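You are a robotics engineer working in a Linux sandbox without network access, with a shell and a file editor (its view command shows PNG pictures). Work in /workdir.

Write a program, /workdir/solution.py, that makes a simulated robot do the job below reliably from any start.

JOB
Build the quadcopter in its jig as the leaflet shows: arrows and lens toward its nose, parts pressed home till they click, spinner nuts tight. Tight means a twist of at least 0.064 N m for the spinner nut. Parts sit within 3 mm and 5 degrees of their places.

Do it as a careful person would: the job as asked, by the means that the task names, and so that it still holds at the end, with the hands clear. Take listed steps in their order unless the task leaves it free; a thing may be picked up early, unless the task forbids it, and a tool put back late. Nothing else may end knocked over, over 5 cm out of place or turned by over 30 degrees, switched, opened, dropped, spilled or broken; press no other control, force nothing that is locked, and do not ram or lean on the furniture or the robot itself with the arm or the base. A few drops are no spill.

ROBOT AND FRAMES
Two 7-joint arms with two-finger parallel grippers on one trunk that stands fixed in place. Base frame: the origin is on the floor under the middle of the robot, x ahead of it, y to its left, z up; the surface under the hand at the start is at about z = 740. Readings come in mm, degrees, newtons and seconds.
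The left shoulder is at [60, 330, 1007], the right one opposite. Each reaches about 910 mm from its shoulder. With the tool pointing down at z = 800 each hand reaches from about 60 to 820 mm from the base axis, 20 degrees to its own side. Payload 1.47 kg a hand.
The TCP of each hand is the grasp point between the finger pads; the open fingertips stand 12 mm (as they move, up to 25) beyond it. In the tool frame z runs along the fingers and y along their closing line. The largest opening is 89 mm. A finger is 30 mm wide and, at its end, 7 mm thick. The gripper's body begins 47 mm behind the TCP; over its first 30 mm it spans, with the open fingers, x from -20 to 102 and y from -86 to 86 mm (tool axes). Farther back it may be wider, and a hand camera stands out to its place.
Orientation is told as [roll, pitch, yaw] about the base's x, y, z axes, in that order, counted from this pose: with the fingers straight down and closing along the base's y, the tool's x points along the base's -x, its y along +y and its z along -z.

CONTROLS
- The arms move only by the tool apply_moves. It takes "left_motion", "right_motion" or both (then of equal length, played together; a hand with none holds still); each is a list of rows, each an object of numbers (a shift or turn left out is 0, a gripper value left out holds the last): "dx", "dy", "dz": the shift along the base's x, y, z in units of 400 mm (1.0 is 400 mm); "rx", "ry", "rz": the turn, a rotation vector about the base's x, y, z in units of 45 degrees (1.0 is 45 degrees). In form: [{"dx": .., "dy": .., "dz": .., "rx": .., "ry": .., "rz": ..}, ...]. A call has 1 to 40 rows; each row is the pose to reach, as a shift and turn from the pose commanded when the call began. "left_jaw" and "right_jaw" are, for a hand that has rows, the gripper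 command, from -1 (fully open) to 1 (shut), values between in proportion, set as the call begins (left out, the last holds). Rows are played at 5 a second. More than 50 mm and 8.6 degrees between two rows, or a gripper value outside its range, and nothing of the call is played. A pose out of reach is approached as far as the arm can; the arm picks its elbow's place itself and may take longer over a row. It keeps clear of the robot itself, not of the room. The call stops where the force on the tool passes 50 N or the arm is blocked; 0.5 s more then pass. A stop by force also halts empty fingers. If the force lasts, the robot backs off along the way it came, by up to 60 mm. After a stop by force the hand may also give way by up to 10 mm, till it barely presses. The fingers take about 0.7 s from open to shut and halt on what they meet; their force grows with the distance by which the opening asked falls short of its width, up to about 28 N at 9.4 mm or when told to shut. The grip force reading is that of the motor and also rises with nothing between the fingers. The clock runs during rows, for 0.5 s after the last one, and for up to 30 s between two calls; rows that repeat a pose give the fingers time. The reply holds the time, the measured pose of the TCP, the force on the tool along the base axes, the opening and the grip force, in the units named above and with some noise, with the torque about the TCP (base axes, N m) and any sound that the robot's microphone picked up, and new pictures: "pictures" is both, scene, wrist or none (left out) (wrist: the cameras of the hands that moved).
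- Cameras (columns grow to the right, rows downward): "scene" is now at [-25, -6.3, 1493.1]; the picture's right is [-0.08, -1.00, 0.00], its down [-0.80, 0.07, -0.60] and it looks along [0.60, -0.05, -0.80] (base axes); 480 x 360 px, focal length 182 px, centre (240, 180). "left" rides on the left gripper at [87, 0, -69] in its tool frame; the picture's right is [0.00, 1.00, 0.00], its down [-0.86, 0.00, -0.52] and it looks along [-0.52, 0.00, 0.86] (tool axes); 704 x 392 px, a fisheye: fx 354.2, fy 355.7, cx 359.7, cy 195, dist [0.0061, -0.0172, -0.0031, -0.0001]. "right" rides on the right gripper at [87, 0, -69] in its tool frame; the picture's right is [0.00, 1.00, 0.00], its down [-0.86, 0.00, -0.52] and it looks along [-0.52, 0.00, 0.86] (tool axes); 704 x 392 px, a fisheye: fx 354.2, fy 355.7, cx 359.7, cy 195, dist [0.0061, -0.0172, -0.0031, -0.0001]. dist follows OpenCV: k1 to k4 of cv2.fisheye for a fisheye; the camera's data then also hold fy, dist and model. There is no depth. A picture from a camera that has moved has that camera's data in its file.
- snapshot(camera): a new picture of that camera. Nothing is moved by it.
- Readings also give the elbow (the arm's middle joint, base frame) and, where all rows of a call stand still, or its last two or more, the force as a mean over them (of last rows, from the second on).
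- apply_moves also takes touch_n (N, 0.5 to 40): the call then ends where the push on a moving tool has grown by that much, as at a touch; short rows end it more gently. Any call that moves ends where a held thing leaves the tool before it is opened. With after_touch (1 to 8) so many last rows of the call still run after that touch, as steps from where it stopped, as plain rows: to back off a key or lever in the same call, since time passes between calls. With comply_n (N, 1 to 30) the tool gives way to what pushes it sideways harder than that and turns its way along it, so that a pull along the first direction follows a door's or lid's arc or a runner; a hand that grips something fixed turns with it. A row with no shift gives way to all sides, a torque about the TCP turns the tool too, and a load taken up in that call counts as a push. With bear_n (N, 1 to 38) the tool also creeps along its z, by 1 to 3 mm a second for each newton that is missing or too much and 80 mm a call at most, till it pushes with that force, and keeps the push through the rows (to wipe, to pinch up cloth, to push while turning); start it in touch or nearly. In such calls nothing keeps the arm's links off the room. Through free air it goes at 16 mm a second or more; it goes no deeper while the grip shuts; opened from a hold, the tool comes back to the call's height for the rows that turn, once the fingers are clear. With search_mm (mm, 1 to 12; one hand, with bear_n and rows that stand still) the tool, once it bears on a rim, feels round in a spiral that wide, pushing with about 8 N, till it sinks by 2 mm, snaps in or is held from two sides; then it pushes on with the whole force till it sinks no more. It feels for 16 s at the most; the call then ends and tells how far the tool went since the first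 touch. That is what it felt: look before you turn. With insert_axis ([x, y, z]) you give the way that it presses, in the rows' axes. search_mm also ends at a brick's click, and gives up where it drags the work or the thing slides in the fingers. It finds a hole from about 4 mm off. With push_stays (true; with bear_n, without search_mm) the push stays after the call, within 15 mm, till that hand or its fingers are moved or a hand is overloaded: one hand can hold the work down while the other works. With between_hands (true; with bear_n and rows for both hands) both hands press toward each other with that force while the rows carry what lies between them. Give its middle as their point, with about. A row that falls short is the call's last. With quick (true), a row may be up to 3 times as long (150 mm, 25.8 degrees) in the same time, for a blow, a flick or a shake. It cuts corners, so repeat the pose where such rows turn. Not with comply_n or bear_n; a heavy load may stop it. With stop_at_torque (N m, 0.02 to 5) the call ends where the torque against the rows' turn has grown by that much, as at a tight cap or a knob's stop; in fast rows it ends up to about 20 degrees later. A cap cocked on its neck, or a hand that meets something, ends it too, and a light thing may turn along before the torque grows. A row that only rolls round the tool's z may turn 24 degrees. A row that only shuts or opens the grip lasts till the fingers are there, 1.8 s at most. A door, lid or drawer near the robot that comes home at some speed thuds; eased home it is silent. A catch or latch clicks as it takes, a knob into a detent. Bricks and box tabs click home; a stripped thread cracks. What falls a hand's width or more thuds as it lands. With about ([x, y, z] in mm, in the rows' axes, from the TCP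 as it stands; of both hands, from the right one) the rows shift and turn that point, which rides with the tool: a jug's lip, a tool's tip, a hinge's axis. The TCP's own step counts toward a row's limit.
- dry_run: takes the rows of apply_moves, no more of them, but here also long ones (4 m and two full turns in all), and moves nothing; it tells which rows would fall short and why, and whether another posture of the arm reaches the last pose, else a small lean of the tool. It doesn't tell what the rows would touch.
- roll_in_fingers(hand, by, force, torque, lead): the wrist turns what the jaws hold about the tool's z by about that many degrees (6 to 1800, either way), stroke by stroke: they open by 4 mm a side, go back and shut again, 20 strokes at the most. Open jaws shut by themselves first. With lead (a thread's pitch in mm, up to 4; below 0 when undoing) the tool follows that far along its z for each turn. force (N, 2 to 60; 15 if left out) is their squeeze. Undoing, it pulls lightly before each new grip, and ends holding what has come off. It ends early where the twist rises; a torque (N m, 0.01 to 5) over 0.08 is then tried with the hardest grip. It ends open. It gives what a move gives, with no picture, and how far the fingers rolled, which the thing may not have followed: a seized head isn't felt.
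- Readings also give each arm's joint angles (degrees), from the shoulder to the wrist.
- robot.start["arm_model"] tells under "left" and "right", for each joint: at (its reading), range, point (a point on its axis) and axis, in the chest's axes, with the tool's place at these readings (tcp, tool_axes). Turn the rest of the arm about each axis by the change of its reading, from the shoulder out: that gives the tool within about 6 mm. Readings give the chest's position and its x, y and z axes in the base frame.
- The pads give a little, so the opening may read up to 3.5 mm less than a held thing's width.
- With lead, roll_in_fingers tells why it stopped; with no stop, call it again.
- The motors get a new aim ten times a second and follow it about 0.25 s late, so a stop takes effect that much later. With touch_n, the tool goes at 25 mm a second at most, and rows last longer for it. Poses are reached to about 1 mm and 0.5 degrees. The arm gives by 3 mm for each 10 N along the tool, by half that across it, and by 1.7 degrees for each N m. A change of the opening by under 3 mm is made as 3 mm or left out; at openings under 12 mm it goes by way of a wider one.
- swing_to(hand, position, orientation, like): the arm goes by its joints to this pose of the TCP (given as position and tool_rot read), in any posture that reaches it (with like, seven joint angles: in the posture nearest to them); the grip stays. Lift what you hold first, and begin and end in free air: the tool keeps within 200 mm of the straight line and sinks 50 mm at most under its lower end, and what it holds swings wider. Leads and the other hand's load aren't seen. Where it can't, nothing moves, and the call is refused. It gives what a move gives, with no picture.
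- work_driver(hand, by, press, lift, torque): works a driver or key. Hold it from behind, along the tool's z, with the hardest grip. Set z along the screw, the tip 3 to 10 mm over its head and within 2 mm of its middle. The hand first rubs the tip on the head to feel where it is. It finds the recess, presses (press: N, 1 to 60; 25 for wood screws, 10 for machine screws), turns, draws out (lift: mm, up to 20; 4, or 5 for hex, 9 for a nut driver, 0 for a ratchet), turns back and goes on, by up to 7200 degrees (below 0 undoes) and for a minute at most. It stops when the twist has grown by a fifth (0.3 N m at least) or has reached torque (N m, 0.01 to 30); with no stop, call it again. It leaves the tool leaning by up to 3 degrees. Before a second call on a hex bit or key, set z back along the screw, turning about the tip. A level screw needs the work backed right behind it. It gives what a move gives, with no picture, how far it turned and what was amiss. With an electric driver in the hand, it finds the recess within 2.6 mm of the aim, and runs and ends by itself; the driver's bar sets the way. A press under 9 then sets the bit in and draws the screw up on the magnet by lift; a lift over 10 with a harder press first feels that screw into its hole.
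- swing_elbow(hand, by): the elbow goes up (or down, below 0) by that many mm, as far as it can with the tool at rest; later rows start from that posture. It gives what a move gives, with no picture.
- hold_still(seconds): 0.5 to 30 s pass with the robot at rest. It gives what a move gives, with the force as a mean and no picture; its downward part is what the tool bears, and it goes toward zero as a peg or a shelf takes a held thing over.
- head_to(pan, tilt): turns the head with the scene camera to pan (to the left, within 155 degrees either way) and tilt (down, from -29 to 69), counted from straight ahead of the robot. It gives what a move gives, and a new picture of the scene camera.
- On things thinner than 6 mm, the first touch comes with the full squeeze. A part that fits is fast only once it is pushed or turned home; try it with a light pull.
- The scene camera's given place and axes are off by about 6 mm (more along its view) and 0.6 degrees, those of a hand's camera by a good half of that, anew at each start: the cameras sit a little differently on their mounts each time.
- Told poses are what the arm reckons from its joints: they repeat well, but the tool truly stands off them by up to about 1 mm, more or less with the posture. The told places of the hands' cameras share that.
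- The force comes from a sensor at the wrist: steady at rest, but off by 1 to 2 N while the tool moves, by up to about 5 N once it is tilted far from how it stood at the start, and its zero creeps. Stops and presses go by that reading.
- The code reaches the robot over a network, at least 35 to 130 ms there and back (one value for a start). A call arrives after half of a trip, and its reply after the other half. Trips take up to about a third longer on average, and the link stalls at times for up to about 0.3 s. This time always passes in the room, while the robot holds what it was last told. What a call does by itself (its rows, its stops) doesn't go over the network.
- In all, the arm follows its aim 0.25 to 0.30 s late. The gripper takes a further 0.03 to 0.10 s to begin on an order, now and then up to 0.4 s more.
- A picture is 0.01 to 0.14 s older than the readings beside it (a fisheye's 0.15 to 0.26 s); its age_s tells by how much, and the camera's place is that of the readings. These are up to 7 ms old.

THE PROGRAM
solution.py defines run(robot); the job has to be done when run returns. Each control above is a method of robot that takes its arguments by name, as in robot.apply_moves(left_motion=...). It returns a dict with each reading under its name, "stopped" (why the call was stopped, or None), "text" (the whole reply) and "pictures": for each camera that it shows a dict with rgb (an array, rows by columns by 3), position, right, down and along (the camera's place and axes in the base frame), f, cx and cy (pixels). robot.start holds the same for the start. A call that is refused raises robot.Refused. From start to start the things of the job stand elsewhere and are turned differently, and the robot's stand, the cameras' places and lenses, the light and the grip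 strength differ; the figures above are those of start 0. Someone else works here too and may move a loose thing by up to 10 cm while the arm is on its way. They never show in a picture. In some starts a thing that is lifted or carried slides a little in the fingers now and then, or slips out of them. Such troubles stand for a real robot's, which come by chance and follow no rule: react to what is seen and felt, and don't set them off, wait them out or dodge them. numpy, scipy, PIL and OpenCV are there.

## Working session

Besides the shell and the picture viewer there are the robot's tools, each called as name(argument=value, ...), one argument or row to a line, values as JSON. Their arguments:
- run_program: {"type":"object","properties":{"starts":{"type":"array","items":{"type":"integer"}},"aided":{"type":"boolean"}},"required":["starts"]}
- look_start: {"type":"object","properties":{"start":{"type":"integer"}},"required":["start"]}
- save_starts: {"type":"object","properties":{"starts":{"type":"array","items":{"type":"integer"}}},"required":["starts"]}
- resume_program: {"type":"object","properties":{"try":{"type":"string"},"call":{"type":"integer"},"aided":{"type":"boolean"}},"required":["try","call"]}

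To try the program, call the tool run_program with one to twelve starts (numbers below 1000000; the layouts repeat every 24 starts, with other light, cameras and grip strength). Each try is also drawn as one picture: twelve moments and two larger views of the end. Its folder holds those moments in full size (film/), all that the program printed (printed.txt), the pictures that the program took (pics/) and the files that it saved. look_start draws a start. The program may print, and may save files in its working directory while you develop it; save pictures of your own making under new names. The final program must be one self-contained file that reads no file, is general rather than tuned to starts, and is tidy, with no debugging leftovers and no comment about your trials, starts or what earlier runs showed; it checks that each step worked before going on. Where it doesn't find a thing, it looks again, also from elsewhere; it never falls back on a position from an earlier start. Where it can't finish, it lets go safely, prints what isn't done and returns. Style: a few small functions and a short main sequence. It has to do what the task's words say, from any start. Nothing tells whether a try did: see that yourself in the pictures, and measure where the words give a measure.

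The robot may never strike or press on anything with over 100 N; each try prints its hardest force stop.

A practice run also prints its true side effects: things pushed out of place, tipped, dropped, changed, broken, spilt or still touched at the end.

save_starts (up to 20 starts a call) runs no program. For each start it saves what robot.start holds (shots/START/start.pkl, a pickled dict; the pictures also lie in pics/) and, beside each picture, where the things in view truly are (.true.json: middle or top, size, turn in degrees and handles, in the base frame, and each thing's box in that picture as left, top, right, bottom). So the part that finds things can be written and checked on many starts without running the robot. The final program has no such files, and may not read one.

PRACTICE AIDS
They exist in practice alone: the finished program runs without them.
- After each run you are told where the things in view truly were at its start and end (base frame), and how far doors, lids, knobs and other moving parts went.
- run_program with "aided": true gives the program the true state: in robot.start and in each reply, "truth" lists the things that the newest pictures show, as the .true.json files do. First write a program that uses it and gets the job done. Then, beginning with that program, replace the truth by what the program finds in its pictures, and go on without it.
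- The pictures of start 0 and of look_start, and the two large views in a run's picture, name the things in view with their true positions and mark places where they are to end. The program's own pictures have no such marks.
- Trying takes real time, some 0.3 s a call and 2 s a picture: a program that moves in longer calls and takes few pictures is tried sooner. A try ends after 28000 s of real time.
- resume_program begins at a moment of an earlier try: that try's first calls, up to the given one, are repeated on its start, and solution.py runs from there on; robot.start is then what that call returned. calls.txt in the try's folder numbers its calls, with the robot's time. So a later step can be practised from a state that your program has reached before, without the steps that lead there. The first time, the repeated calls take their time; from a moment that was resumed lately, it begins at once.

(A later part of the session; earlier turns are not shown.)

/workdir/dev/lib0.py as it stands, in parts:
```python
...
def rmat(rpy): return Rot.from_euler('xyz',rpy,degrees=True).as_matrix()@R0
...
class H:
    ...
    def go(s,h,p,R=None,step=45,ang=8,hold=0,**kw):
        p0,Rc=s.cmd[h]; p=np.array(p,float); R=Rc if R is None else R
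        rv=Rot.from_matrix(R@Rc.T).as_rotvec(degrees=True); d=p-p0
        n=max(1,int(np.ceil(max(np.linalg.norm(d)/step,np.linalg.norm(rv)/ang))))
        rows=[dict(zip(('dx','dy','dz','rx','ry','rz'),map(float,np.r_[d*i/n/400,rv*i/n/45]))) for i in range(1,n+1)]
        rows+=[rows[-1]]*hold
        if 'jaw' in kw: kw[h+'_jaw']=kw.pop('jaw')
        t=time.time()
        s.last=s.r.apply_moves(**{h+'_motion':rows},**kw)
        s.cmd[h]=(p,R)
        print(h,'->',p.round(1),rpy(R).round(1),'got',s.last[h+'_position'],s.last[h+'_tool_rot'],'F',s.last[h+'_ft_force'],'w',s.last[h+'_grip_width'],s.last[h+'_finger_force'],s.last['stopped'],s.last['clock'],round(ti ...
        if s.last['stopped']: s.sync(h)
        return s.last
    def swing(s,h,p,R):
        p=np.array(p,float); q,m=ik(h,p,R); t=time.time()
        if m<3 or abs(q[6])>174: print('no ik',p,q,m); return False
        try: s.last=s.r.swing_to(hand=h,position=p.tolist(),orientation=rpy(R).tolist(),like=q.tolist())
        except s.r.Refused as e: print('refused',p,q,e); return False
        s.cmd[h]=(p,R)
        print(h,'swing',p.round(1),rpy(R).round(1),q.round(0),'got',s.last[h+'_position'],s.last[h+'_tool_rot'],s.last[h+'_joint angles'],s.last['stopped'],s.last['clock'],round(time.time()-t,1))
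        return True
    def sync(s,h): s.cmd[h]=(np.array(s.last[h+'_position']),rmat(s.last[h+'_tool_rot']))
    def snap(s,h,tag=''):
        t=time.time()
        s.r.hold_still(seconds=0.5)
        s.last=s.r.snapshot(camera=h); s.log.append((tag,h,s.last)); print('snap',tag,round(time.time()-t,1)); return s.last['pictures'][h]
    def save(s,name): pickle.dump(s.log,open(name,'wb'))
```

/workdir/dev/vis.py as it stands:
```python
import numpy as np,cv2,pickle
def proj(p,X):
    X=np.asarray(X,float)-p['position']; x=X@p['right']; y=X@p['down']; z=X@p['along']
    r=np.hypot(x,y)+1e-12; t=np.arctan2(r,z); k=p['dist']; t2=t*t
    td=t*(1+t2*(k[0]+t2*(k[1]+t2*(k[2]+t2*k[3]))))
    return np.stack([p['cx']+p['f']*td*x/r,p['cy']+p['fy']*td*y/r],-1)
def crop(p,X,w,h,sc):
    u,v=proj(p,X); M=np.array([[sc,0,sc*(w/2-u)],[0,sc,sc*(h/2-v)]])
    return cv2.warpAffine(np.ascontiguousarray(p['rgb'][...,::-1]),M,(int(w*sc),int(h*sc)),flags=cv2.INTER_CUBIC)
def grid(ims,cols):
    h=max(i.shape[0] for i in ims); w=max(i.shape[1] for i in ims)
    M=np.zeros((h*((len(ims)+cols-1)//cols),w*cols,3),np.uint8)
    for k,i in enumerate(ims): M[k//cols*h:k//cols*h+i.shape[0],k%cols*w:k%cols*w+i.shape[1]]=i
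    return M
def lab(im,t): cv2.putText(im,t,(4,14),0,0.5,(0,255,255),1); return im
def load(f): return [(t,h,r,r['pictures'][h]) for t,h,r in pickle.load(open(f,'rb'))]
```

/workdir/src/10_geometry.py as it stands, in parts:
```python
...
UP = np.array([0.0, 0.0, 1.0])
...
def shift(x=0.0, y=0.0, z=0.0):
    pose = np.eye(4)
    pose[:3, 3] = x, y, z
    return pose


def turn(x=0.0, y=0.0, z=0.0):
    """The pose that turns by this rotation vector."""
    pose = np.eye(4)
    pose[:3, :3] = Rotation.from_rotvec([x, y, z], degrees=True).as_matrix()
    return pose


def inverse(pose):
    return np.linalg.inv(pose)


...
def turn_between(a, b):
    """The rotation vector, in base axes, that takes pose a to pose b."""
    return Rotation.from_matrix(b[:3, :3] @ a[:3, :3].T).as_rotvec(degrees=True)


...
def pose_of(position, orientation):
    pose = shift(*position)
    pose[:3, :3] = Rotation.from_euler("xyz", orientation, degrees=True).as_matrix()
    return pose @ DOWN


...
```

View /workdir/v/a.png

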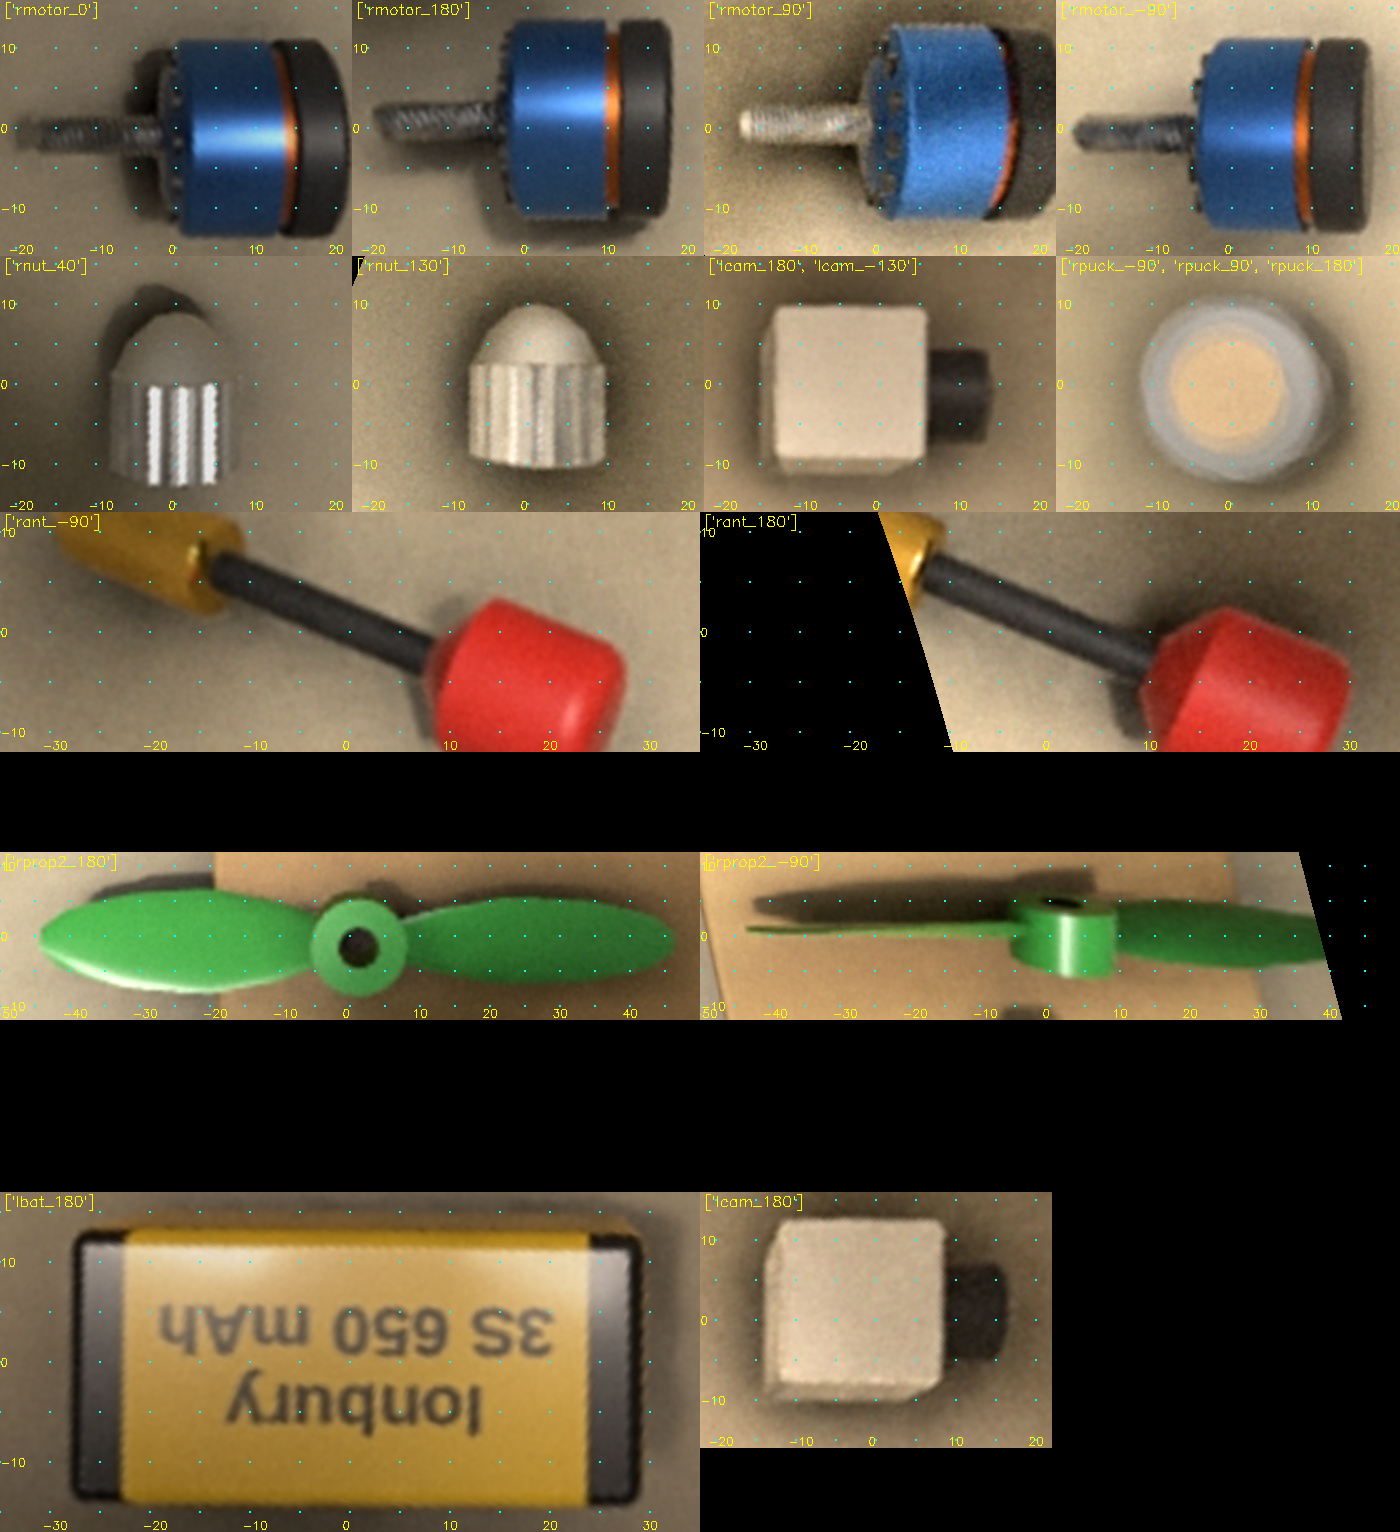

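```bash
cd /workdir && cat > dev/lib1.py <<'E'
def ext(w): return 25.3-55+np.sqrt(55**2-((w-18)/2)**2)
def P4(h,side): T=np.eye(4); T[:3,3]=h.cmd[side][0]; T[:3,:3]=h.cmd[side][1]; return T
def go(h,side,T,**k):
    r=h.go(side,T[:3,3],T[:3,:3],**k)
    ex=[l for l in r['text'].split('\n') if not l.startswith(('left_','right_','clock','chest','head','stopped'))]
    if ex: print('    TEXT',ex)
    return r
def sw(h,side,T): return h.swing(side,T[:3,3],T[:3,:3])
def jaw(h,side,w): return go(h,side,P4(h,side),jaw=1-2*w/89,hold=4)
def up(z): return shift(z=z)
def lying_grasp(centre,head,mid,s0,t,w):
    a=np.array([np.cos(np.radians(head)),np.sin(np.radians(head)),0]); t=np.radians(t)
    part=np.eye(4); part[:3,2]=a; part[:3,0]=UP; part[:3,1]=np.cross(a,UP); part[:3,3]=np.array(centre)-a*mid
    T=np.eye(4); T[:3,2]=-np.cos(t)*UP-np.sin(t)*a; T[:3,0]=a*np.cos(t)-UP*np.sin(t); T[:3,1]=np.cross(T[:3,2],T[:3,0])
    tip=part[:3,3]+a*s0; tip[2]=741.5+15.5*np.sin(t); T[:3,3]=tip-T[:3,2]*ext(w)
    return part,T
def stand(h,side,centre,head,mid,s0,t,w,lean,at,yaw):
    part,T=lying_grasp(centre,head,mid,s0,t,w)
    sw(h,side,up(90)@T); jaw(h,side,w+14); go(h,side,up(15)@T); go(h,side,T,step=8,touch_n=5); jaw(h,side,0); go(h,side,up(90)@T); h.snap(side,'held')
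    G=inverse(part)@T
    Q=shift(*at,740.3)@turn(z=yaw)@turn(y=-(90-t-lean))@G
    Q=up(w/2*np.sin(np.radians(90-t-lean)))@Q
    if not sw(h,side,up(90)@Q): return
    go(h,side,up(10)@Q); go(h,side,up(-3)@Q,step=2,touch_n=2); jaw(h,side,w+14); h.snap(side,'set'); go(h,side,P4(h,side)@shift(z=-30)); go(h,side,up(90)@P4(h,side))
E
cat src/10_geometry.py dev/lib0.py dev/lib1.py > solution.py && cat >> solution.py <<'E'
def run(robot):
    h=H(robot); J=shift(664.7,-30.1,740)@turn(z=180)
    h.swing('right',[400,-330,1000],rmat([0,0,180]))
    T=pose_of([690.6,247.8,765.5],[0,0,110.3]); s='left'
    sw(h,s,up(90)@T); jaw(h,s,54); go(h,s,up(15)@T); go(h,s,T,step=8,touch_n=5); jaw(h,s,0); go(h,s,up(90)@T); h.snap(s,'esc_held')
    print(h.r.hold_still(seconds=0.5))
    Q=pose_of([664.7,-30.1,796.5],[0,0,180]); sw(h,s,up(70)@Q); go(h,s,up(28)@Q); h.snap(s,'esc_hover')
    for dx,dy in ((3,0),(2,0),(1,0),(0,2),(0,1),(0,0)):
        go(h,s,shift(dx,dy,25)@Q); go(h,s,shift(dx,dy,5)@Q,step=2,touch_n=4); go(h,s,shift(dx,dy,25)@Q)
    go(h,s,up(-3)@Q,step=2,touch_n=4)
    go(h,s,up(-6)@P4(h,s),step=0.5,touch_n=25); print(h.last['text'])
    jaw(h,s,50); h.snap(s,'esc_in'); go(h,s,up(90)@P4(h,s)); h.swing('left',[400,330,1000],rmat([0,0,180]))
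    s='right'
    stand(h,s,(452,-98,752),256,18,15,30,24,60,(380,-200),-60)
    stand(h,s,(479,-322,748),-116,9.5,16.5,10,16,68,(380,-260),-60)
    sw(h,s,pose_of([360,-230,830],[0,0,180])); h.snap(s,'stood')
    for t in h.last['truth']: print(t)
    h.save('ex3.pkl')
E
```

```text
(no output)
```

run_program(
  starts=[1],
  aided=true,
)

```text
start 1: the program ran to its end; ended at 100 s after 67 calls; force stops 0; side effects: none; picture: runs/007_start1/film.png
truly, at the start (base frame, mm): green propeller middle [579.0, -243.0, 753.0], turned -102.0 degrees; pink propeller middle [686.0, -240.0, 750.0], turned -105.0 degrees; green propeller middle [632.0, -215.0, 750.0], turned -91.0 degrees; pink propeller middle [710.0, -235.0, 760.0], turned -85.0 degrees; speed controller middle [691.0, 248.0, 744.0], turned -160.0 degrees; brushless motor middle [452.0, -98.0, 752.0], turned 166.0 degrees; spinner nut middle [479.0, -322.0, 748.0], turned -116.0 degrees; brushless motor middle [768.0, -407.0, 752.0], turned -64.0 degrees; spinner nut middle [487.0, -185.0, 748.0], turned -100.0 degrees; brushless motor middle [766.0, -157.0, 752.0], turned -141.0 degrees; spinner nut middle [787.0, -335.0, 748.0], turned -20.0 degrees; brushless motor middle [705.0, -390.0, 752.0], turned 1.0 degrees; spinner nut middle [751.0, -283.0, 748.0], turned -80.0 degrees; flight controller middle [412.0, 143.0, 744.0], turned 38.0 degrees; nose camera middle [740.0, 131.0, 750.0], turned -131.0 degrees; radio receiver middle [593.0, 260.0, 749.0], turned -70.0 degrees
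truly, at the end (base frame, mm): green propeller middle [579.0, -243.0, 753.0], turned -102.0 degrees; pink propeller middle [686.0, -240.0, 750.0], turned -105.0 degrees; green propeller middle [632.0, -215.0, 750.0], turned -91.0 degrees; pink propeller middle [710.0, -235.0, 760.0], turned -85.0 degrees; speed controller middle [665.0, -31.0, 775.0], turned -90.0 degrees; brushless motor middle [412.0, -348.0, 752.0], turned 21.0 degrees; spinner nut middle [501.0, -313.0, 748.0], turned 78.0 degrees; spinner nut middle [487.0, -185.0, 748.0], turned -100.0 degrees; brushless motor middle [766.0, -157.0, 752.0], turned -141.0 degrees; flight controller middle [412.0, 143.0, 744.0], turned 38.0 degrees; nose camera middle [740.0, 131.0, 750.0], turned -131.0 degrees; radio receiver middle [593.0, 260.0, 749.0], turned -70.0 degrees; top deck middle [616.0, 140.0, 755.0], turned -90.0 degrees; drone battery middle [457.0, 9.0, 751.0], turned 20.0 degrees; navigation puck middle [597.0, -333.0, 748.0], turned 173.0 degrees; round cell middle [560.0, 375.0, 754.0], turned -90.0 degrees
0.0]"]
right swing [ 360. -230.  830.] [  0.   0. 180.] [ 18. -16.   0. 158.   0.  37.  18.] got [360.0, -230.4, 830.1] [-0.1, -0.2, 180.0] [17.6, -15.5, 0.8, 158.4, 0.5, 37.2, 17.9] None 98.4 1.5
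snap stood 1.4
{'name': 'green propeller', 'centre': [579.0, -243.0, 753.0], 'size': [89.0, 13.0, 8.0], 'yaw': -102.0, 'tilt': 89, 'foot_top_z': [746.0, 759.0]}
{'name': 'pink propeller', 'centre': [686.0, -240.0, 750.0], 'size': [89.0, 13.0, 8.0], 'yaw': -105.0, 'tilt': 180, 'foot_top_z': [746.0, 754.0]}
{'name': 'green propeller', 'centre': [632.0, -215.0, 750.0], 'size': [89.0, 13.0, 8.0], 'yaw': -91.0, 'tilt': 0, 'foot_top_z': [746.0, 754.0]}
{'name': 'pink propeller', 'centre': [710.0, -235.0, 760.0], 'size': [89.0, 13.0, 8.0], 'yaw': -85.0, 'tilt': 0, 'foot_top_z': [756.0, 764.0]}
{'name': 'speed controller', 'centre': [665.0, -31.0, 775.0], 'size': [40.0, 40.0, 8.0], 'yaw': -90.0, 'tilt': 0, 'foot_top_z': [771.0, 779.0]}
{'name': 'brushless motor', 'centre': [412.0, -348.0, 752.0], 'size': [24.0, 24.0, 36.0], 'yaw': 21.0, 'tilt': 90, 'foot_top_z': [736.0, 768.0]}
{'name': 'spinner nut', 'centre': [501.0, -313.0, 748.0], 'size': [16.0, 16.0, 19.0], 'yaw': 78.0, 'tilt': 87, 'foot_top_z': [737.0, 758.0]}
{'name': 'spinner nut', 'centre': [487.0, -185.0, 748.0], 'size': [16.0, 16.0, 19.0], 'yaw': -100.0, 'tilt': 90, 'foot_top_z': [740.0, 756.0]}
{'name': 'brushless motor', 'centre': [766.0, -157.0, 752.0], 'size': [24.0, 24.0, 36.0], 'yaw': -141.0, 'tilt': 90, 'foot_top_z': [738.0, 766.0]}
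{'name': 'flight controller', 'centre': [412.0, 143.0, 744.0], 'size': [40.0, 40.0, 8.0], 'yaw': 38.0, 'tilt': 0, 'foot_top_z': [740.0, 748.0]}
{'name': 'nose camera', 'centre': [740.0, 131.0, 750.0], 'size': [19.0, 27.0, 21.0], 'yaw': -131.0, 'tilt': 0, 'foot_top_z': [740.0, 761.0]}
{'name': 'radio receiver', 'centre': [593.0, 260.0, 749.0], 'size': [18.0, 22.0, 18.0], 'yaw': -70.0, 'tilt': 0, 'foot_top_z': [740.0, 758.0]}
{'name': 'top deck', 'centre': [616.0, 140.0, 755.0], 'size': [50.0, 134.0, 11.0], 'yaw': -90.0, 'tilt': 0, 'foot_top_z': [750.0, 761.0]}
{'name': 'drone battery', 'centre': [457.0, 9.0, 751.0], 'size': [28.0, 58.0, 22.0], 'yaw': 20.0, 'tilt': 0, 'foot_top_z': [740.0, 762.0]}
{'name': 'navigation puck', 'centre': [597.0, -333.0, 748.0], 'size': [22.0, 22.0, 16.0], 'yaw': 173.0, 'tilt': 0, 'foot_top_z': [740.0, 756.0]}
{'name': 'round cell', 'centre': [560.0, 375.0, 754.0], 'size': [65.0, 17.0, 17.0], 'yaw': -90.0, 'tilt': 0, 'foot_top_z': [745.0, 762.0]}
```

```bash
cd /workdir && cat > dev/last.sh <<'E'
ls -d /workdir/runs/* | tail -1
E
cut -c1-230 $(sh dev/last.sh)/printed.txt | sed -e 's/stopped in row \([0-9]*\).*as was asked.*tool got/TOUCH\1/' | grep -v "^snap" | head -100
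```

```text
right swing [ 400. -330. 1000.] [  0.   0. 180.] [  0. -27.   0. 137.   0.  70.   0.] got [400.2, -330.2, 1000.3] [0.0, 0.0, 179.8] [0.2, -26.6, -0.2, 136.8, -0.1, 69.8, 0.2] None 3.5 1.5
left swing [690.6 247.8 855.5] [  0.    0.  110.3] [  7.  39.   0.  81.  -0.  61. -62.] got [690.4, 247.8, 855.2] [0.0, 0.1, 110.4] [7.3, 38.5, 0.2, 81.0, 0.0, 60.4, -62.2] None 6.2 1.1
left -> [690.6 247.8 855.5] [  0.    0.  110.3] got [690.6, 248.2, 855.5] [0.0, 0.1, 110.4] F [0.0, -0.2, 0.1] w 54.0 0.1 None 8.3 0.9
    TEXT ["left joints allow a turn about the tool's z of: [130.0, -260.0]"]
left -> [690.6 247.8 780.5] [  0.    0.  110.3] got [690.4, 247.5, 781.0] [0.0, 0.1, 110.4] F [0.0, -0.2, 0.7] w 54.0 0.1 None 9.3 0.4
    TEXT ["left joints allow a turn about the tool's z of: [130.0, -260.0]"]
left -> [690.6 247.8 765.5] [  0.    0.  110.3] got [691.0, 248.1, 766.0] [-0.1, 0.1, 110.4] F [0.1, -0.1, 0.3] w 54.0 0.0 None 10.5 0.5
    TEXT ["left joints allow a turn about the tool's z of: [140.0, -260.0]"]
left -> [690.6 247.8 765.5] [  0.    0.  110.3] got [690.6, 248.1, 765.8] [0.0, 0.1, 110.4] F [0.1, 0.0, 0.1] w 40.0 28.3 None 12.3 0.9
    TEXT ["left joints allow a turn about the tool's z of: [140.0, -260.0]"]
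left -> [690.6 247.8 855.5] [  0.    0.  110.3] got [689.2, 248.1, 853.8] [0.2, 0.0, 110.4] F [-0.2, -0.2, -1.0] w 40.0 27.3 None 13.3 0.8
    TEXT ["left joints allow a turn about the tool's z of: [130.0, -260.0]"]
{'stopped': None, 'text': 'clock: 15.6\nleft_position: [690.5, 248.2, 855.4]\nleft_tool_rot: [0.0, 0.1, 110.4]\nleft_ft_force: [-0.1, -0.2, -0.3]\nleft_mean force: [-0.03, -0.14, -0.23]\nleft_moment: [0.03, 0.0, 0.01]\nleft_grip_w
left swing [664.7 -30.1 866.5] [  0.   0. 180.] [31. 58.  0. 45.  0. 77. 31.] got [665.1, -29.6, 866.2] [0.0, 0.0, 179.8] [31.2, 58.2, -1.0, 45.3, 0.9, 76.6, 30.2] None 18.2 1.7
left -> [664.7 -30.1 824.5] [  0.   0. 180.] got [665.3, -31.2, 828.5] [0.2, 0.3, 179.8] F [0.2, -0.5, 1.7] w 40.0 27.3 None 19.1 0.8
    TEXT ["left joints allow a turn about the tool's z of: [220.0, -150.0]"]
left -> [667.7 -30.1 821.5] [  0.   0. 180.] got [667.8, -30.2, 822.4] [0.1, 0.0, 179.8] F [0.2, -0.2, 0.2] w 40.0 27.6 None 21.1 0.6
    TEXT ["left joints allow a turn about the tool's z of: [220.0, -150.0]"]
left -> [667.7 -30.1 801.5] [  0.   0. 180.] got [667.6, -30.4, 816.2] [0.0, 0.0, 179.8] F [0.0, -0.2, 0.6] w 40.0 27.9 stopped in row 6 (left hand): the force on the tool changed by as much as was asked; the commanded pose now li
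    TEXT ["left joints allow a turn about the tool's z of: [220.0, -150.0]"]
left -> [667.7 -30.1 821.5] [  0.   0. 180.] got [667.5, -29.4, 821.2] [0.0, 0.0, -179.7] F [-0.1, -0.1, -0.3] w 40.0 28.0 None 23.6 0.6
    TEXT ["left joints allow a turn about the tool's z of: [220.0, -150.0]"]
left -> [666.7 -30.1 821.5] [  0.   0. 180.] got [666.8, -29.6, 822.1] [0.0, 0.0, -179.7] F [-0.1, -0.1, -0.1] w 40.0 27.8 None 24.4 0.7
    TEXT ["left joints allow a turn about the tool's z of: [220.0, -150.0]"]
left -> [666.7 -30.1 801.5] [  0.   0. 180.] got [667.2, -29.8, 816.2] [0.0, 0.0, -179.7] F [-0.1, 0.0, 0.6] w 40.0 27.7 stopped in row 6 (left hand): the force on the tool changed by as much as was asked; the commanded pose now l
    TEXT ["left joints allow a turn about the tool's z of: [220.0, -150.0]"]
left -> [666.7 -30.1 821.5] [  0.   0. 180.] got [665.8, -29.5, 820.8] [0.0, -0.1, 179.7] F [-0.1, 0.0, -0.3] w 40.0 28.0 None 27.1 0.5
    TEXT ["left joints allow a turn about the tool's z of: [220.0, -150.0]"]
left -> [665.7 -30.1 821.5] [  0.   0. 180.] got [665.2, -29.6, 820.8] [0.0, 0.0, 179.8] F [0.0, -0.2, -0.2] w 40.0 27.4 None 27.9 0.5
    TEXT ["left joints allow a turn about the tool's z of: [220.0, -150.0]"]
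left -> [665.7 -30.1 801.5] [  0.   0. 180.] got [665.6, -29.8, 801.1] [0.0, 0.0, 179.8] F [-0.1, -0.2, -0.1] w 40.0 27.7 None 30.5 1.5
    TEXT ["left joints allow a turn about the tool's z of: [220.0, -160.0]"]
left -> [665.7 -30.1 821.5] [  0.   0. 180.] got [665.6, -29.7, 822.3] [0.0, 0.0, 179.8] F [0.0, -0.2, 0.3] w 40.0 28.2 None 31.5 0.7
    TEXT ["left joints allow a turn about the tool's z of: [220.0, -150.0]"]
left -> [664.7 -28.1 821.5] [  0.   0. 180.] got [664.6, -28.1, 821.9] [0.0, 0.0, 179.8] F [0.0, -0.4, 0.0] w 40.0 27.9 None 32.3 0.5
    TEXT ["left joints allow a turn about the tool's z of: [220.0, -150.0]"]
left -> [664.7 -28.1 801.5] [  0.   0. 180.] got [664.4, -27.6, 816.3] [0.0, 0.0, 179.8] F [0.0, -0.1, 0.6] w 40.0 27.8 stopped in row 6 (left hand): the force on the tool changed by as much as was asked; the commanded pose now li
    TEXT ["left joints allow a turn about the tool's z of: [220.0, -160.0]"]
left -> [664.7 -28.1 821.5] [  0.   0. 180.] got [664.4, -28.7, 821.9] [0.0, 0.0, -179.7] F [0.1, 0.1, -0.2] w 40.0 27.3 None 34.8 0.5
    TEXT ["left joints allow a turn about the tool's z of: [220.0, -150.0]"]
left -> [664.7 -29.1 821.5] [  0.   0. 180.] got [664.2, -29.6, 821.5] [0.0, -0.1, -179.7] F [-0.1, -0.1, -0.1] w 40.0 28.1 None 35.6 0.5
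    TEXT ["left joints allow a turn about the tool's z of: [220.0, -150.0]"]
left -> [664.7 -29.1 801.5] [  0.   0. 180.] got [664.7, -29.7, 801.4] [0.0, -0.1, -179.7] F [-0.1, -0.1, -0.1] w 40.0 27.7 None 38.2 1.7
    TEXT ["left joints allow a turn about the tool's z of: [220.0, -160.0]"]
left -> [664.7 -29.1 821.5] [  0.   0. 180.] got [664.0, -29.2, 821.1] [0.0, 0.0, -179.7] F [-0.2, -0.3, -0.1] w 40.0 27.7 None 39.2 0.6
    TEXT ["left joints allow a turn about the tool's z of: [220.0, -150.0]"]
left -> [664.7 -30.1 821.5] [  0.   0. 180.] got [664.6, -30.8, 821.4] [0.0, 0.0, -179.7] F [-0.2, -0.2, 0.0] w 40.0 27.4 None 40.0 0.5
    TEXT ["left joints allow a turn about the tool's z of: [220.0, -150.0]"]
left -> [664.7 -30.1 801.5] [  0.   0. 180.] got [664.8, -30.8, 801.2] [0.0, -0.1, -179.7] F [-0.1, -0.1, -0.2] w 40.0 27.8 None 42.6 1.7
    TEXT ["left joints allow a turn about the tool's z of: [220.0, -150.0]"]
left -> [664.7 -30.1 821.5] [  0.   0. 180.] got [664.4, -30.7, 821.8] [0.0, 0.0, -179.7] F [0.0, -0.1, 0.1] w 40.0 28.0 None 43.6 0.9
    TEXT ["left joints allow a turn about the tool's z of: [220.0, -150.0]"]
left -> [664.7 -30.1 793.5] [  0.   0. 180.] got [664.9, -30.8, 797.0] [-0.1, 0.0, -179.7] F [-0.4, 0.0, 0.6] w 40.0 28.2 stopped in row 14 (left hand): the force on the tool changed by as much as was asked; the commanded pose now
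    TEXT ["left joints allow a turn about the tool's z of: [220.0, -150.0]"]
left -> [664.9 -30.8 791. ] [  -0.1    0.  -179.7] got [665.1, -30.9, 796.9] [-0.1, 0.1, -179.7] F [-1.1, 0.9, 7.5] w 40.0 27.4 None 50.3 2.3
    TEXT ["left joints allow a turn about the tool's z of: [220.0, -160.0]"]
clock: 50.3
left_position: [665.1, -30.9, 796.9]
left_tool_rot: [-0.1, 0.1, -179.7]
left_ft_force: [-1.1, 0.9, 7.5]
left_moment: [0.18, 0.07, 0.01]
left_grip_width: 40.0
left_finger_force: 27.4
left_joint angles: [31.3, 61.3, -0.9, 51.0, 0.7, 67.7, 30.9]
left_elbow: [301.9, 184.1, 1102.1]
right_position: [399.9, -330.1, 1000.5]
right_tool_rot: [0.0, 0.0, 180.0]
right_ft_force: [-0.3, 0.2, -0.3]
right_moment: [-0.03, -0.04, 0.01]
right_grip_width: 88.8
right_finger_force: 0.0
right_joint angles: [0.2, -26.6, -0.2, 136.8, -0.1, 69.8, 0.1]
right_elbow: [-24.1, -330.8, 1291.9]
left joints allow a turn about the tool's z of: [220.0, -160.0]
chest position: [-0.1, 0.0, 1007.0]
chest axes: [[1.0, 0.0, 0.0002], [0.0, 1.0, 0.0], [-0.0002, 0.0, 1.0]]
head pan, tilt: [-5.6, 51.6]
left -> [664.9 -30.8 791. ] [  -0.1    0.  -179.7] got [665.1, -30.9, 797.0] [-0.1, 0.0, -179.7] F [-0.2, 0.0, -0.1] w 50.1 0.0 None 52.5 1.3
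    TEXT ["left joints allow a turn about the tool's z of: [220.0, -150.0]"]
left -> [664.9 -30.8 881. ] [  -0.1    0.  -179.7] got [664.8, -30.9, 881.6] [0.0, 0.1, -179.7] F [-0.2, -0.2, 0.6] w 50.1 0.1 None 54.9 0.5
    TEXT ["left joints allow a turn about the tool's z of: [210.0, -150.0]"]
left swing [ 400.  330. 1000.] [  0.   0. 180.] [ -0. -27.   0. 137.  -0.  70.  -0.] got [399.9, 329.9, 999.7] [0.1, 0.0, -179.8] [0.4, -26.7, -0.3, 136.9, -0.1, 69.7, 0.3] None 57.7 1.1
right swing [ 449.7 -107.3  861.1] [ -0. -30.  76.] [ 24.  -2.   0. 144.  53.  29.  83.] got [449.2, -106.7, 861.0] [0.1, -29.8, 76.0] [20.5, -1.7, 3.8, 143.5, 53.2, 29.4, 83.0] None 60.1 1.1
right -> [ 449.7 -107.3  861.1] [ -0. -30.  76.] got [449.8, -107.4, 861.1] [0.0, -29.8, 76.0] F [0.0, 0.9, 0.4] w 38.1 0.1 None 62.1 0.7
    TEXT ["right joints allow a turn about the tool's z of: [90.0, -250.0]"]
right -> [ 449.7 -107.3  786.1] [ -0. -30.  76.] got [450.2, -106.6, 786.6] [0.0, -29.9, 76.1] F [-0.2, 0.9, 0.3] w 38.1 0.0 None 63.1 0.4
    TEXT ["right joints allow a turn about the tool's z of: [110.0, -240.0]"]
right -> [ 449.7 -107.3  771.1] [ -0. -30.  76.] got [449.5, -107.0, 770.8] [0.1, -29.8, 76.0] F [-0.2, 0.8, 0.5] w 38.1 0.0 None 64.4 0.7
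    TEXT ["right joints allow a turn about the tool's z of: [110.0, -230.0]"]
right -> [ 449.7 -107.3  771.1] [ -0. -30.  76.] got [449.6, -107.0, 770.9] [0.0, -29.8, 76.0] F [-0.1, 0.7, 0.5] w 23.5 28.3 None 66.2 0.9
    TEXT ["right joints allow a turn about the tool's z of: [110.0, -230.0]"]
right -> [ 449.7 -107.3  861.1] [ -0. -30.  76.] got [449.3, -107.8, 861.0] [0.1, -29.8, 76.0] F [-0.1, 0.9, -0.1] w 23.5 28.3 None 67.4 0.7
    TEXT ["right joints allow a turn about the tool's z of: [90.0, -250.0]"]
refused [ 389.54 -216.53  857.91] [  -8.7    16.19    0.    128.32   42.75   84.69 -152.93] it found no way there; nothing moved
right swing [ 474.  -332.2  859.1] [ -0. -10.  64.] [ -4.  -3.   0. 141.  15.  39. 101.] got [474.0, -331.1, 859.2] [0.1, -10.0, 63.9] [7.9, -3.3, -11.5, 141.3, 13.7, 39.0, 102.0] None 71.0 1.3
right -> [ 474.  -332.2  859.1] [ -0. -10.  64.] got [473.9, -332.3, 859.3] [0.1, -10.0, 63.9] F [-0.4, 0.4, -0.3] w 29.7 0.2 None 73.6 1.1
    TEXT ["right joints allow a turn about the tool's z of: [70.0, -280.0]"]
right -> [ 474.  -332.2  784.1] [ -0. -10.  64.] got [474.3, -332.3, 784.5] [0.2, -10.0, 63.9] F [0.1, -0.1, 0.2] w 29.7 0.1 None 74.6 0.6
    TEXT ["right joints allow a turn about the tool's z of: [90.0, -330.0]"]
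right -> [ 474.  -332.2  769.1] [ -0. -10.  64.] got [473.4, -332.8, 769.1] [0.1, -10.0, 64.0] F [-0.3, 0.4, 0.2] w 29.7 0.2 None 75.8 0.5
```

```bash
cd /workdir && cut -c1-200 $(sh dev/last.sh)/printed.txt | grep -v "TEXT.*allow a turn about the tool's z of: [^\"]*\"]$" | grep -v "^snap" | tail -27 | head -11; sed -n 25,36p $(sh dev/last.sh)/calls.txt; python3 - <<'E'
import sys; sys.path.insert(0,'dev')
from vis import *
L=load('runs/007_start1/ex3.pkl')
ims=[lab(np.ascontiguousarray(p['rgb'][...,::-1]),h+t) for t,h,r,p in L]
cv2.imwrite('v/a.png',grid(ims[1:5],2))
E
```

```text
right -> [ 474.  -332.2  784.1] [ -0. -10.  64.] got [474.3, -332.3, 784.5] [0.2, -10.0, 63.9] F [0.1, -0.1, 0.2] w 29.7 0.1 None 74.6 0.6
right -> [ 474.  -332.2  769.1] [ -0. -10.  64.] got [473.4, -332.8, 769.1] [0.1, -10.0, 64.0] F [-0.3, 0.4, 0.2] w 29.7 0.2 None 75.8 0.5
right -> [ 474.  -332.2  769.1] [ -0. -10.  64.] got [474.4, -332.9, 769.2] [0.1, -10.0, 64.0] F [-0.3, 0.3, 0.1] w 0.0 21.9 None 77.9 0.8
right -> [ 474.  -332.2  859.1] [ -0. -10.  64.] got [473.7, -332.6, 859.4] [0.0, -10.0, 63.9] F [-0.7, 0.5, -0.2] w 0.0 22.9 None 79.0 0.5
right swing [ 388.1 -274.1  856.8] [  0.  68. -60.] [ -18.   24.    0.  121.   38.   95. -158.] got [388.5, -274.3, 857.1] [-0.6, 68.0, -60.4] [-19.8, 24.3, 1.7, 121.1, 37.7, 94.6, -157.1] None 86.1 2
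right -> [ 388.1 -274.1  776.8] [  0.  68. -60.] got [388.4, -274.1, 775.9] [-0.7, 68.2, -60.5] F [0.6, -0.2, 1.1] w 0.0 23.0 None 87.1 0.7
right -> [ 388.1 -274.1  763.8] [  0.  68. -60.] got [388.0, -274.0, 763.9] [-0.8, 68.0, -60.6] F [0.3, 0.1, 1.2] w 0.0 22.9 None 89.1 0.8
right -> [ 388.1 -274.1  763.8] [  0.  68. -60.] got [388.0, -274.0, 763.9] [-0.8, 68.0, -60.6] F [0.3, 0.2, 1.2] w 30.0 0.2 None 91.1 0.7
right -> [ 402.1 -298.2  775. ] [  0.  68. -60.] got [401.8, -298.0, 775.4] [0.1, 68.0, -59.9] F [0.3, 0.6, 1.0] w 30.0 0.1 None 93.1 0.3
right -> [ 402.1 -298.2  865. ] [  0.  68. -60.] got [401.8, -298.1, 864.5] [0.1, 67.9, -60.0] F [0.2, 0.3, 0.7] w 30.0 0.1 None 94.2 0.4
right swing [ 360. -230.  830.] [  0.   0. 180.] [ 18. -16.   0. 158.   0.  37.  18.] got [360.0, -230.4, 830.1] [-0.1, -0.2, 180.0] [17.6, -15.5, 0.8, 158.4, 0.5, 37.2, 17.9] None 98.4 1.5
25 34.0 s apply_moves
26 34.8 s apply_moves
27 35.6 s apply_moves
28 38.2 s apply_moves
29 39.2 s apply_moves
30 40.0 s apply_moves
31 42.6 s apply_moves
32 43.6 s apply_moves
33 47.3 s apply_moves
34 50.3 s apply_moves
35 52.5 s apply_moves
36 53.6 s hold_still
```

View /workdir/v/a.png

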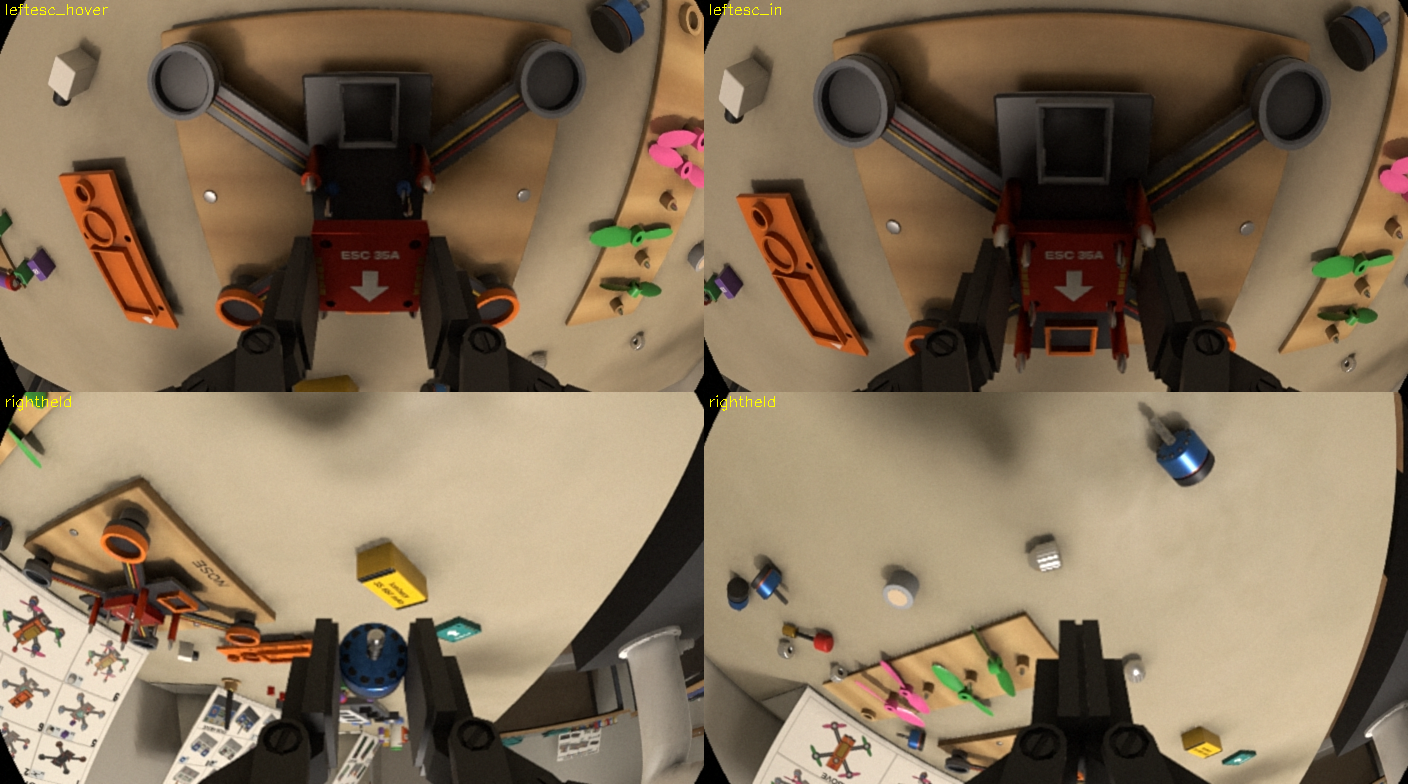

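```bash
cd /workdir && python3 - <<'E'
import re
s=open('dev/lib1.py').read()
s=s.replace("('left_','right_','clock'","('left','right','clock'")
s+='''
def via(h,side,T):
    """joint-interpolated path fed as rows"""
    A=P4(h,side); rv=turn_between(A,T)
    go(h,side,T,hold=2)
'''
s=s.replace("if not sw(h,side,up(90)@Q): return","go(h,side,up(90)@Q)")
open('dev/lib1.py','w').write(s)
s=open('dev/lib0.py').read()
s=s.replace("s.last['stopped'],s.last['clock'],round(time.time()-t,1))\n        if s.last","'M',s.last[h+'_moment'],(s.last['stopped'] or '')[:90],s.last['clock'])\n        if s.last")
open('dev/lib0.py','w').write(s)
E
cat src/10_geometry.py dev/lib0.py dev/lib1.py > solution.py && cat >> solution.py <<'E'
def run(robot):
    h=H(robot); J=shift(664.7,-30.4,740)@turn(z=180); s='left'
    for f in (10,16,22,30):
        go(h,s,P4(h,s),bear_n=f,hold=8); h.sync(s)
    print(h.last['text'])
    go(h,s,up(3)@P4(h,s),step=0.5,hold=2,touch_n=10)
    jaw(h,s,50); go(h,s,up(90)@P4(h,s)); h.swing('left',[400,330,1000],rmat([0,0,180]))
    s='right'
    stand(h,s,(452,-98,752),256,18,15,30,24,60,(380,-150),120)
    go(h,s,pose_of([400,-250,900],[0,0,70]))
    stand(h,s,(479,-322,748),-116,9.5,16.5,10,16,68,(380,-220),120)
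    go(h,s,pose_of([400,-200,860],[0,0,90]));  h.snap(s,'stood')
    for t in h.last['truth']:
        if t['centre'][0]<420: print(t)
    c=[t['centre'] for t in h.last['truth'] if t['name']=='brushless motor' and t['tilt']<5][0]
    T=pose_of([c[0],c[1],740+8+25.3],[0,0,180])
    go(h,s,up(60)@T); jaw(h,s,38); go(h,s,T,step=15,touch_n=5); jaw(h,s,0); go(h,s,up(90)@T)
    Q=pose_of([664.7-66,-30.4-74,768+8+25.3],[0,0,180]); go(h,s,up(70)@Q); go(h,s,up(15)@Q,hold=3); h.snap(s,'motor_hover')
    for dx,dy in ((2,0),(1,0),(-1,0),(-2,0),(0,2),(0,1),(0,-1),(0,-2),(0,0)):
        go(h,s,shift(dx,dy,9)@Q,hold=2); go(h,s,shift(dx,dy,2)@Q,step=1,touch_n=4); go(h,s,shift(dx,dy,9)@Q)
    go(h,s,up(-3)@Q,step=1,touch_n=4)
    for f in (10,16,22,30):
        go(h,s,P4(h,s),bear_n=f,hold=8); h.sync(s)
    go(h,s,up(3)@P4(h,s),step=0.5,hold=2,touch_n=10)
    jaw(h,s,36); go(h,s,up(60)@P4(h,s)); h.snap(s,'motor_in')
    h.save('ex4.pkl')
E
```

```text
(no output)
```

resume_program(
  try="007_start1",
  call=33,
  aided=true,
)

```text
start 1: the program ran to its end; ended at 188 s after 90 calls; force stops 0; side effects: none; picture: runs/008_start1/film.png
truly, at the start (base frame, mm): green propeller middle [579.0, -243.0, 753.0], turned -102.0 degrees; pink propeller middle [686.0, -240.0, 750.0], turned -105.0 degrees; green propeller middle [632.0, -215.0, 750.0], turned -91.0 degrees; pink propeller middle [710.0, -235.0, 760.0], turned -85.0 degrees; speed controller middle [691.0, 248.0, 744.0], turned -160.0 degrees; brushless motor middle [452.0, -98.0, 752.0], turned 166.0 degrees; spinner nut middle [479.0, -322.0, 748.0], turned -116.0 degrees; brushless motor middle [768.0, -407.0, 752.0], turned -64.0 degrees; spinner nut middle [487.0, -185.0, 748.0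], turned -100.0 degrees; brushless motor middle [766.0, -157.0, 752.0], turned -141.0 degrees; spinner nut middle [787.0, -335.0, 748.0], turned -20.0 degrees; brushless motor middle [705.0, -390.0, 752.0], turned 1.0 degrees; spinner nut middle [751.0, -283.0, 748.0], turned -80.0 degrees; flight controller middle [412.0, 143.0, 744.0], turned 38.0 degrees; nose camera middle [740.0, 131.0, 750.0], turned -131.0 degrees; radio receiver middle [593.0, 260.0, 749.0], turned -70.0 degrees
truly, at the end (base frame, mm): green propeller middle [579.0, -243.0, 753.0], turned -102.0 degrees; pink propeller middle [686.0, -240.0, 750.0], turned -105.0 degrees; green propeller middle [632.0, -215.0, 750.0], turned -91.0 degrees; pink propeller middle [710.0, -235.0, 760.0], turned -85.0 degrees; speed controller middle [666.0, -30.0, 775.0], turned -90.0 degrees; brushless motor middle [599.0, -104.0, 786.0], turned 130.0 degrees; spinner nut middle [380.0, -220.0, 750.0], turned 119.0 degrees; brushless motor middle [768.0, -407.0, 752.0], turned -64.0 degrees; spinner nut middle [487.0, -185.0, 748.0], turned -100.0 degrees; brushless motor middle [766.0, -157.0, 752.0], turned -141.0 degrees; spinner nut middle [787.0, -335.0, 748.0], turned -20.0 degrees; brushless motor middle [705.0, -390.0, 752.0], turned 1.0 degrees; spinner nut middle [751.0, -283.0, 748.0], turned -80.0 degrees; flight controller middle [412.0, 143.0, 744.0], turned 38.0 degrees; nose camera middle [740.0, 131.0, 750.0], turned -131.0 degrees; radio receiver middle [593.0, 260.0, 749.0], turned -70.0 degrees
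0.0, 179.9] F [-0.8, -0.2, -0.2] w 24.1 28.2 M [0.04, -0.11, 0.0]  159.8
right -> [ 598.7 -106.4  810.3] [  0.   0. 180.] got [598.5, -105.9, 811.0] [-0.4, 0.0, 179.9] F [-0.6, -0.2, -0.5] w 24.1 27.5 M [0.03, -0.09, 0.0]  161.1
right -> [ 598.7 -106.4  803.3] [  0.   0. 180.] got [598.3, -105.3, 805.6] [-0.4, 0.0, 179.9] F [-0.3, 0.2, -0.9] w 24.1 28.0 M [0.09, -0.12, 0.0] stopped in row 7 (right hand): the force on the tool changed by as much as was asked; the  163.3
right -> [ 598.7 -106.4  810.3] [  0.   0. 180.] got [599.4, -107.6, 810.0] [0.1, 0.0, 179.8] F [-0.5, -0.2, -0.6] w 24.1 27.9 M [0.03, -0.07, 0.01]  164.1
right -> [ 598.7 -104.4  810.3] [  0.   0. 180.] got [598.1, -105.2, 809.7] [0.1, 0.0, 179.9] F [-0.7, -0.2, -0.4] w 24.1 28.1 M [0.04, -0.11, 0.01]  165.3
right -> [ 598.7 -104.4  803.3] [  0.   0. 180.] got [598.4, -104.8, 803.2] [0.1, 0.0, 179.9] F [-0.8, 0.1, -0.4] w 24.1 27.6 M [0.07, -0.11, 0.02]  167.4
right -> [ 598.7 -104.4  810.3] [  0.   0. 180.] got [598.6, -104.9, 810.4] [0.1, 0.0, 179.9] F [-0.6, -0.3, -0.2] w 24.1 27.8 M [0.06, -0.08, 0.01]  168.2
right -> [ 598.7 -104.4  798.3] [  0.   0. 180.] got [599.1, -104.6, 802.8] [0.1, 0.0, 179.9] F [-0.8, -0.1, 0.4] w 24.1 27.5 M [0.05, -0.06, 0.02] stopped in row 12 (right hand): the force on the tool changed by as much as was asked; the 171.2
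right -> [ 599.1 -104.6  802.8] [  0.1   0.  179.9] got [599.3, -104.3, 802.5] [0.0, 0.2, 179.9] F [-4.2, -1.2, 10.4] w 24.1 28.1 M [0.01, 0.03, 0.0]  173.6
right -> [ 599.3 -104.3  802.5] [  0.    0.2 179.9] got [599.4, -104.0, 802.4] [0.0, 0.2, 179.9] F [-7.2, -2.4, 15.6] w 24.1 28.6 M [-0.02, 0.07, 0.01]  176.0
right -> [ 599.4 -104.   802.4] [  0.    0.2 179.9] got [600.1, -104.2, 798.9] [0.0, 0.3, 179.8] F [-10.5, -4.0, 21.4] w 24.1 28.2 M [-0.04, 0.12, -0.04]  178.4
    TEXT ['heard: snap']
right -> [ 600.1 -104.2  798.9] [  0.    0.3 179.8] got [600.1, -104.2, 798.9] [0.0, 0.3, 179.8] F [-14.3, -5.0, 29.4] w 24.1 27.8 M [-0.06, 0.26, -0.04]  180.8
right -> [ 600.1 -104.2  801.9] [  0.    0.3 179.8] got [600.1, -104.1, 798.9] [0.0, 0.3, 179.8] F [-13.1, -5.4, 26.7] w 24.1 27.7 M [-0.03, 0.23, -0.04]  183.1
right -> [ 600.1 -104.2  801.9] [  0.    0.3 179.8] got [600.0, -104.3, 799.0] [0.0, 0.3, 179.8] F [-0.7, -0.2, -0.2] w 35.6 0.1 M [0.04, -0.1, 0.01]  185.7
right -> [ 600.1 -104.2  861.9] [  0.    0.3 179.8] got [598.0, -105.5, 843.0] [0.1, 0.2, -179.7] F [-0.9, -0.3, -0.6] w 35.6 0.0 M [0.05, -0.13, 0.01]  186.9
snap motor_in 1.6
```

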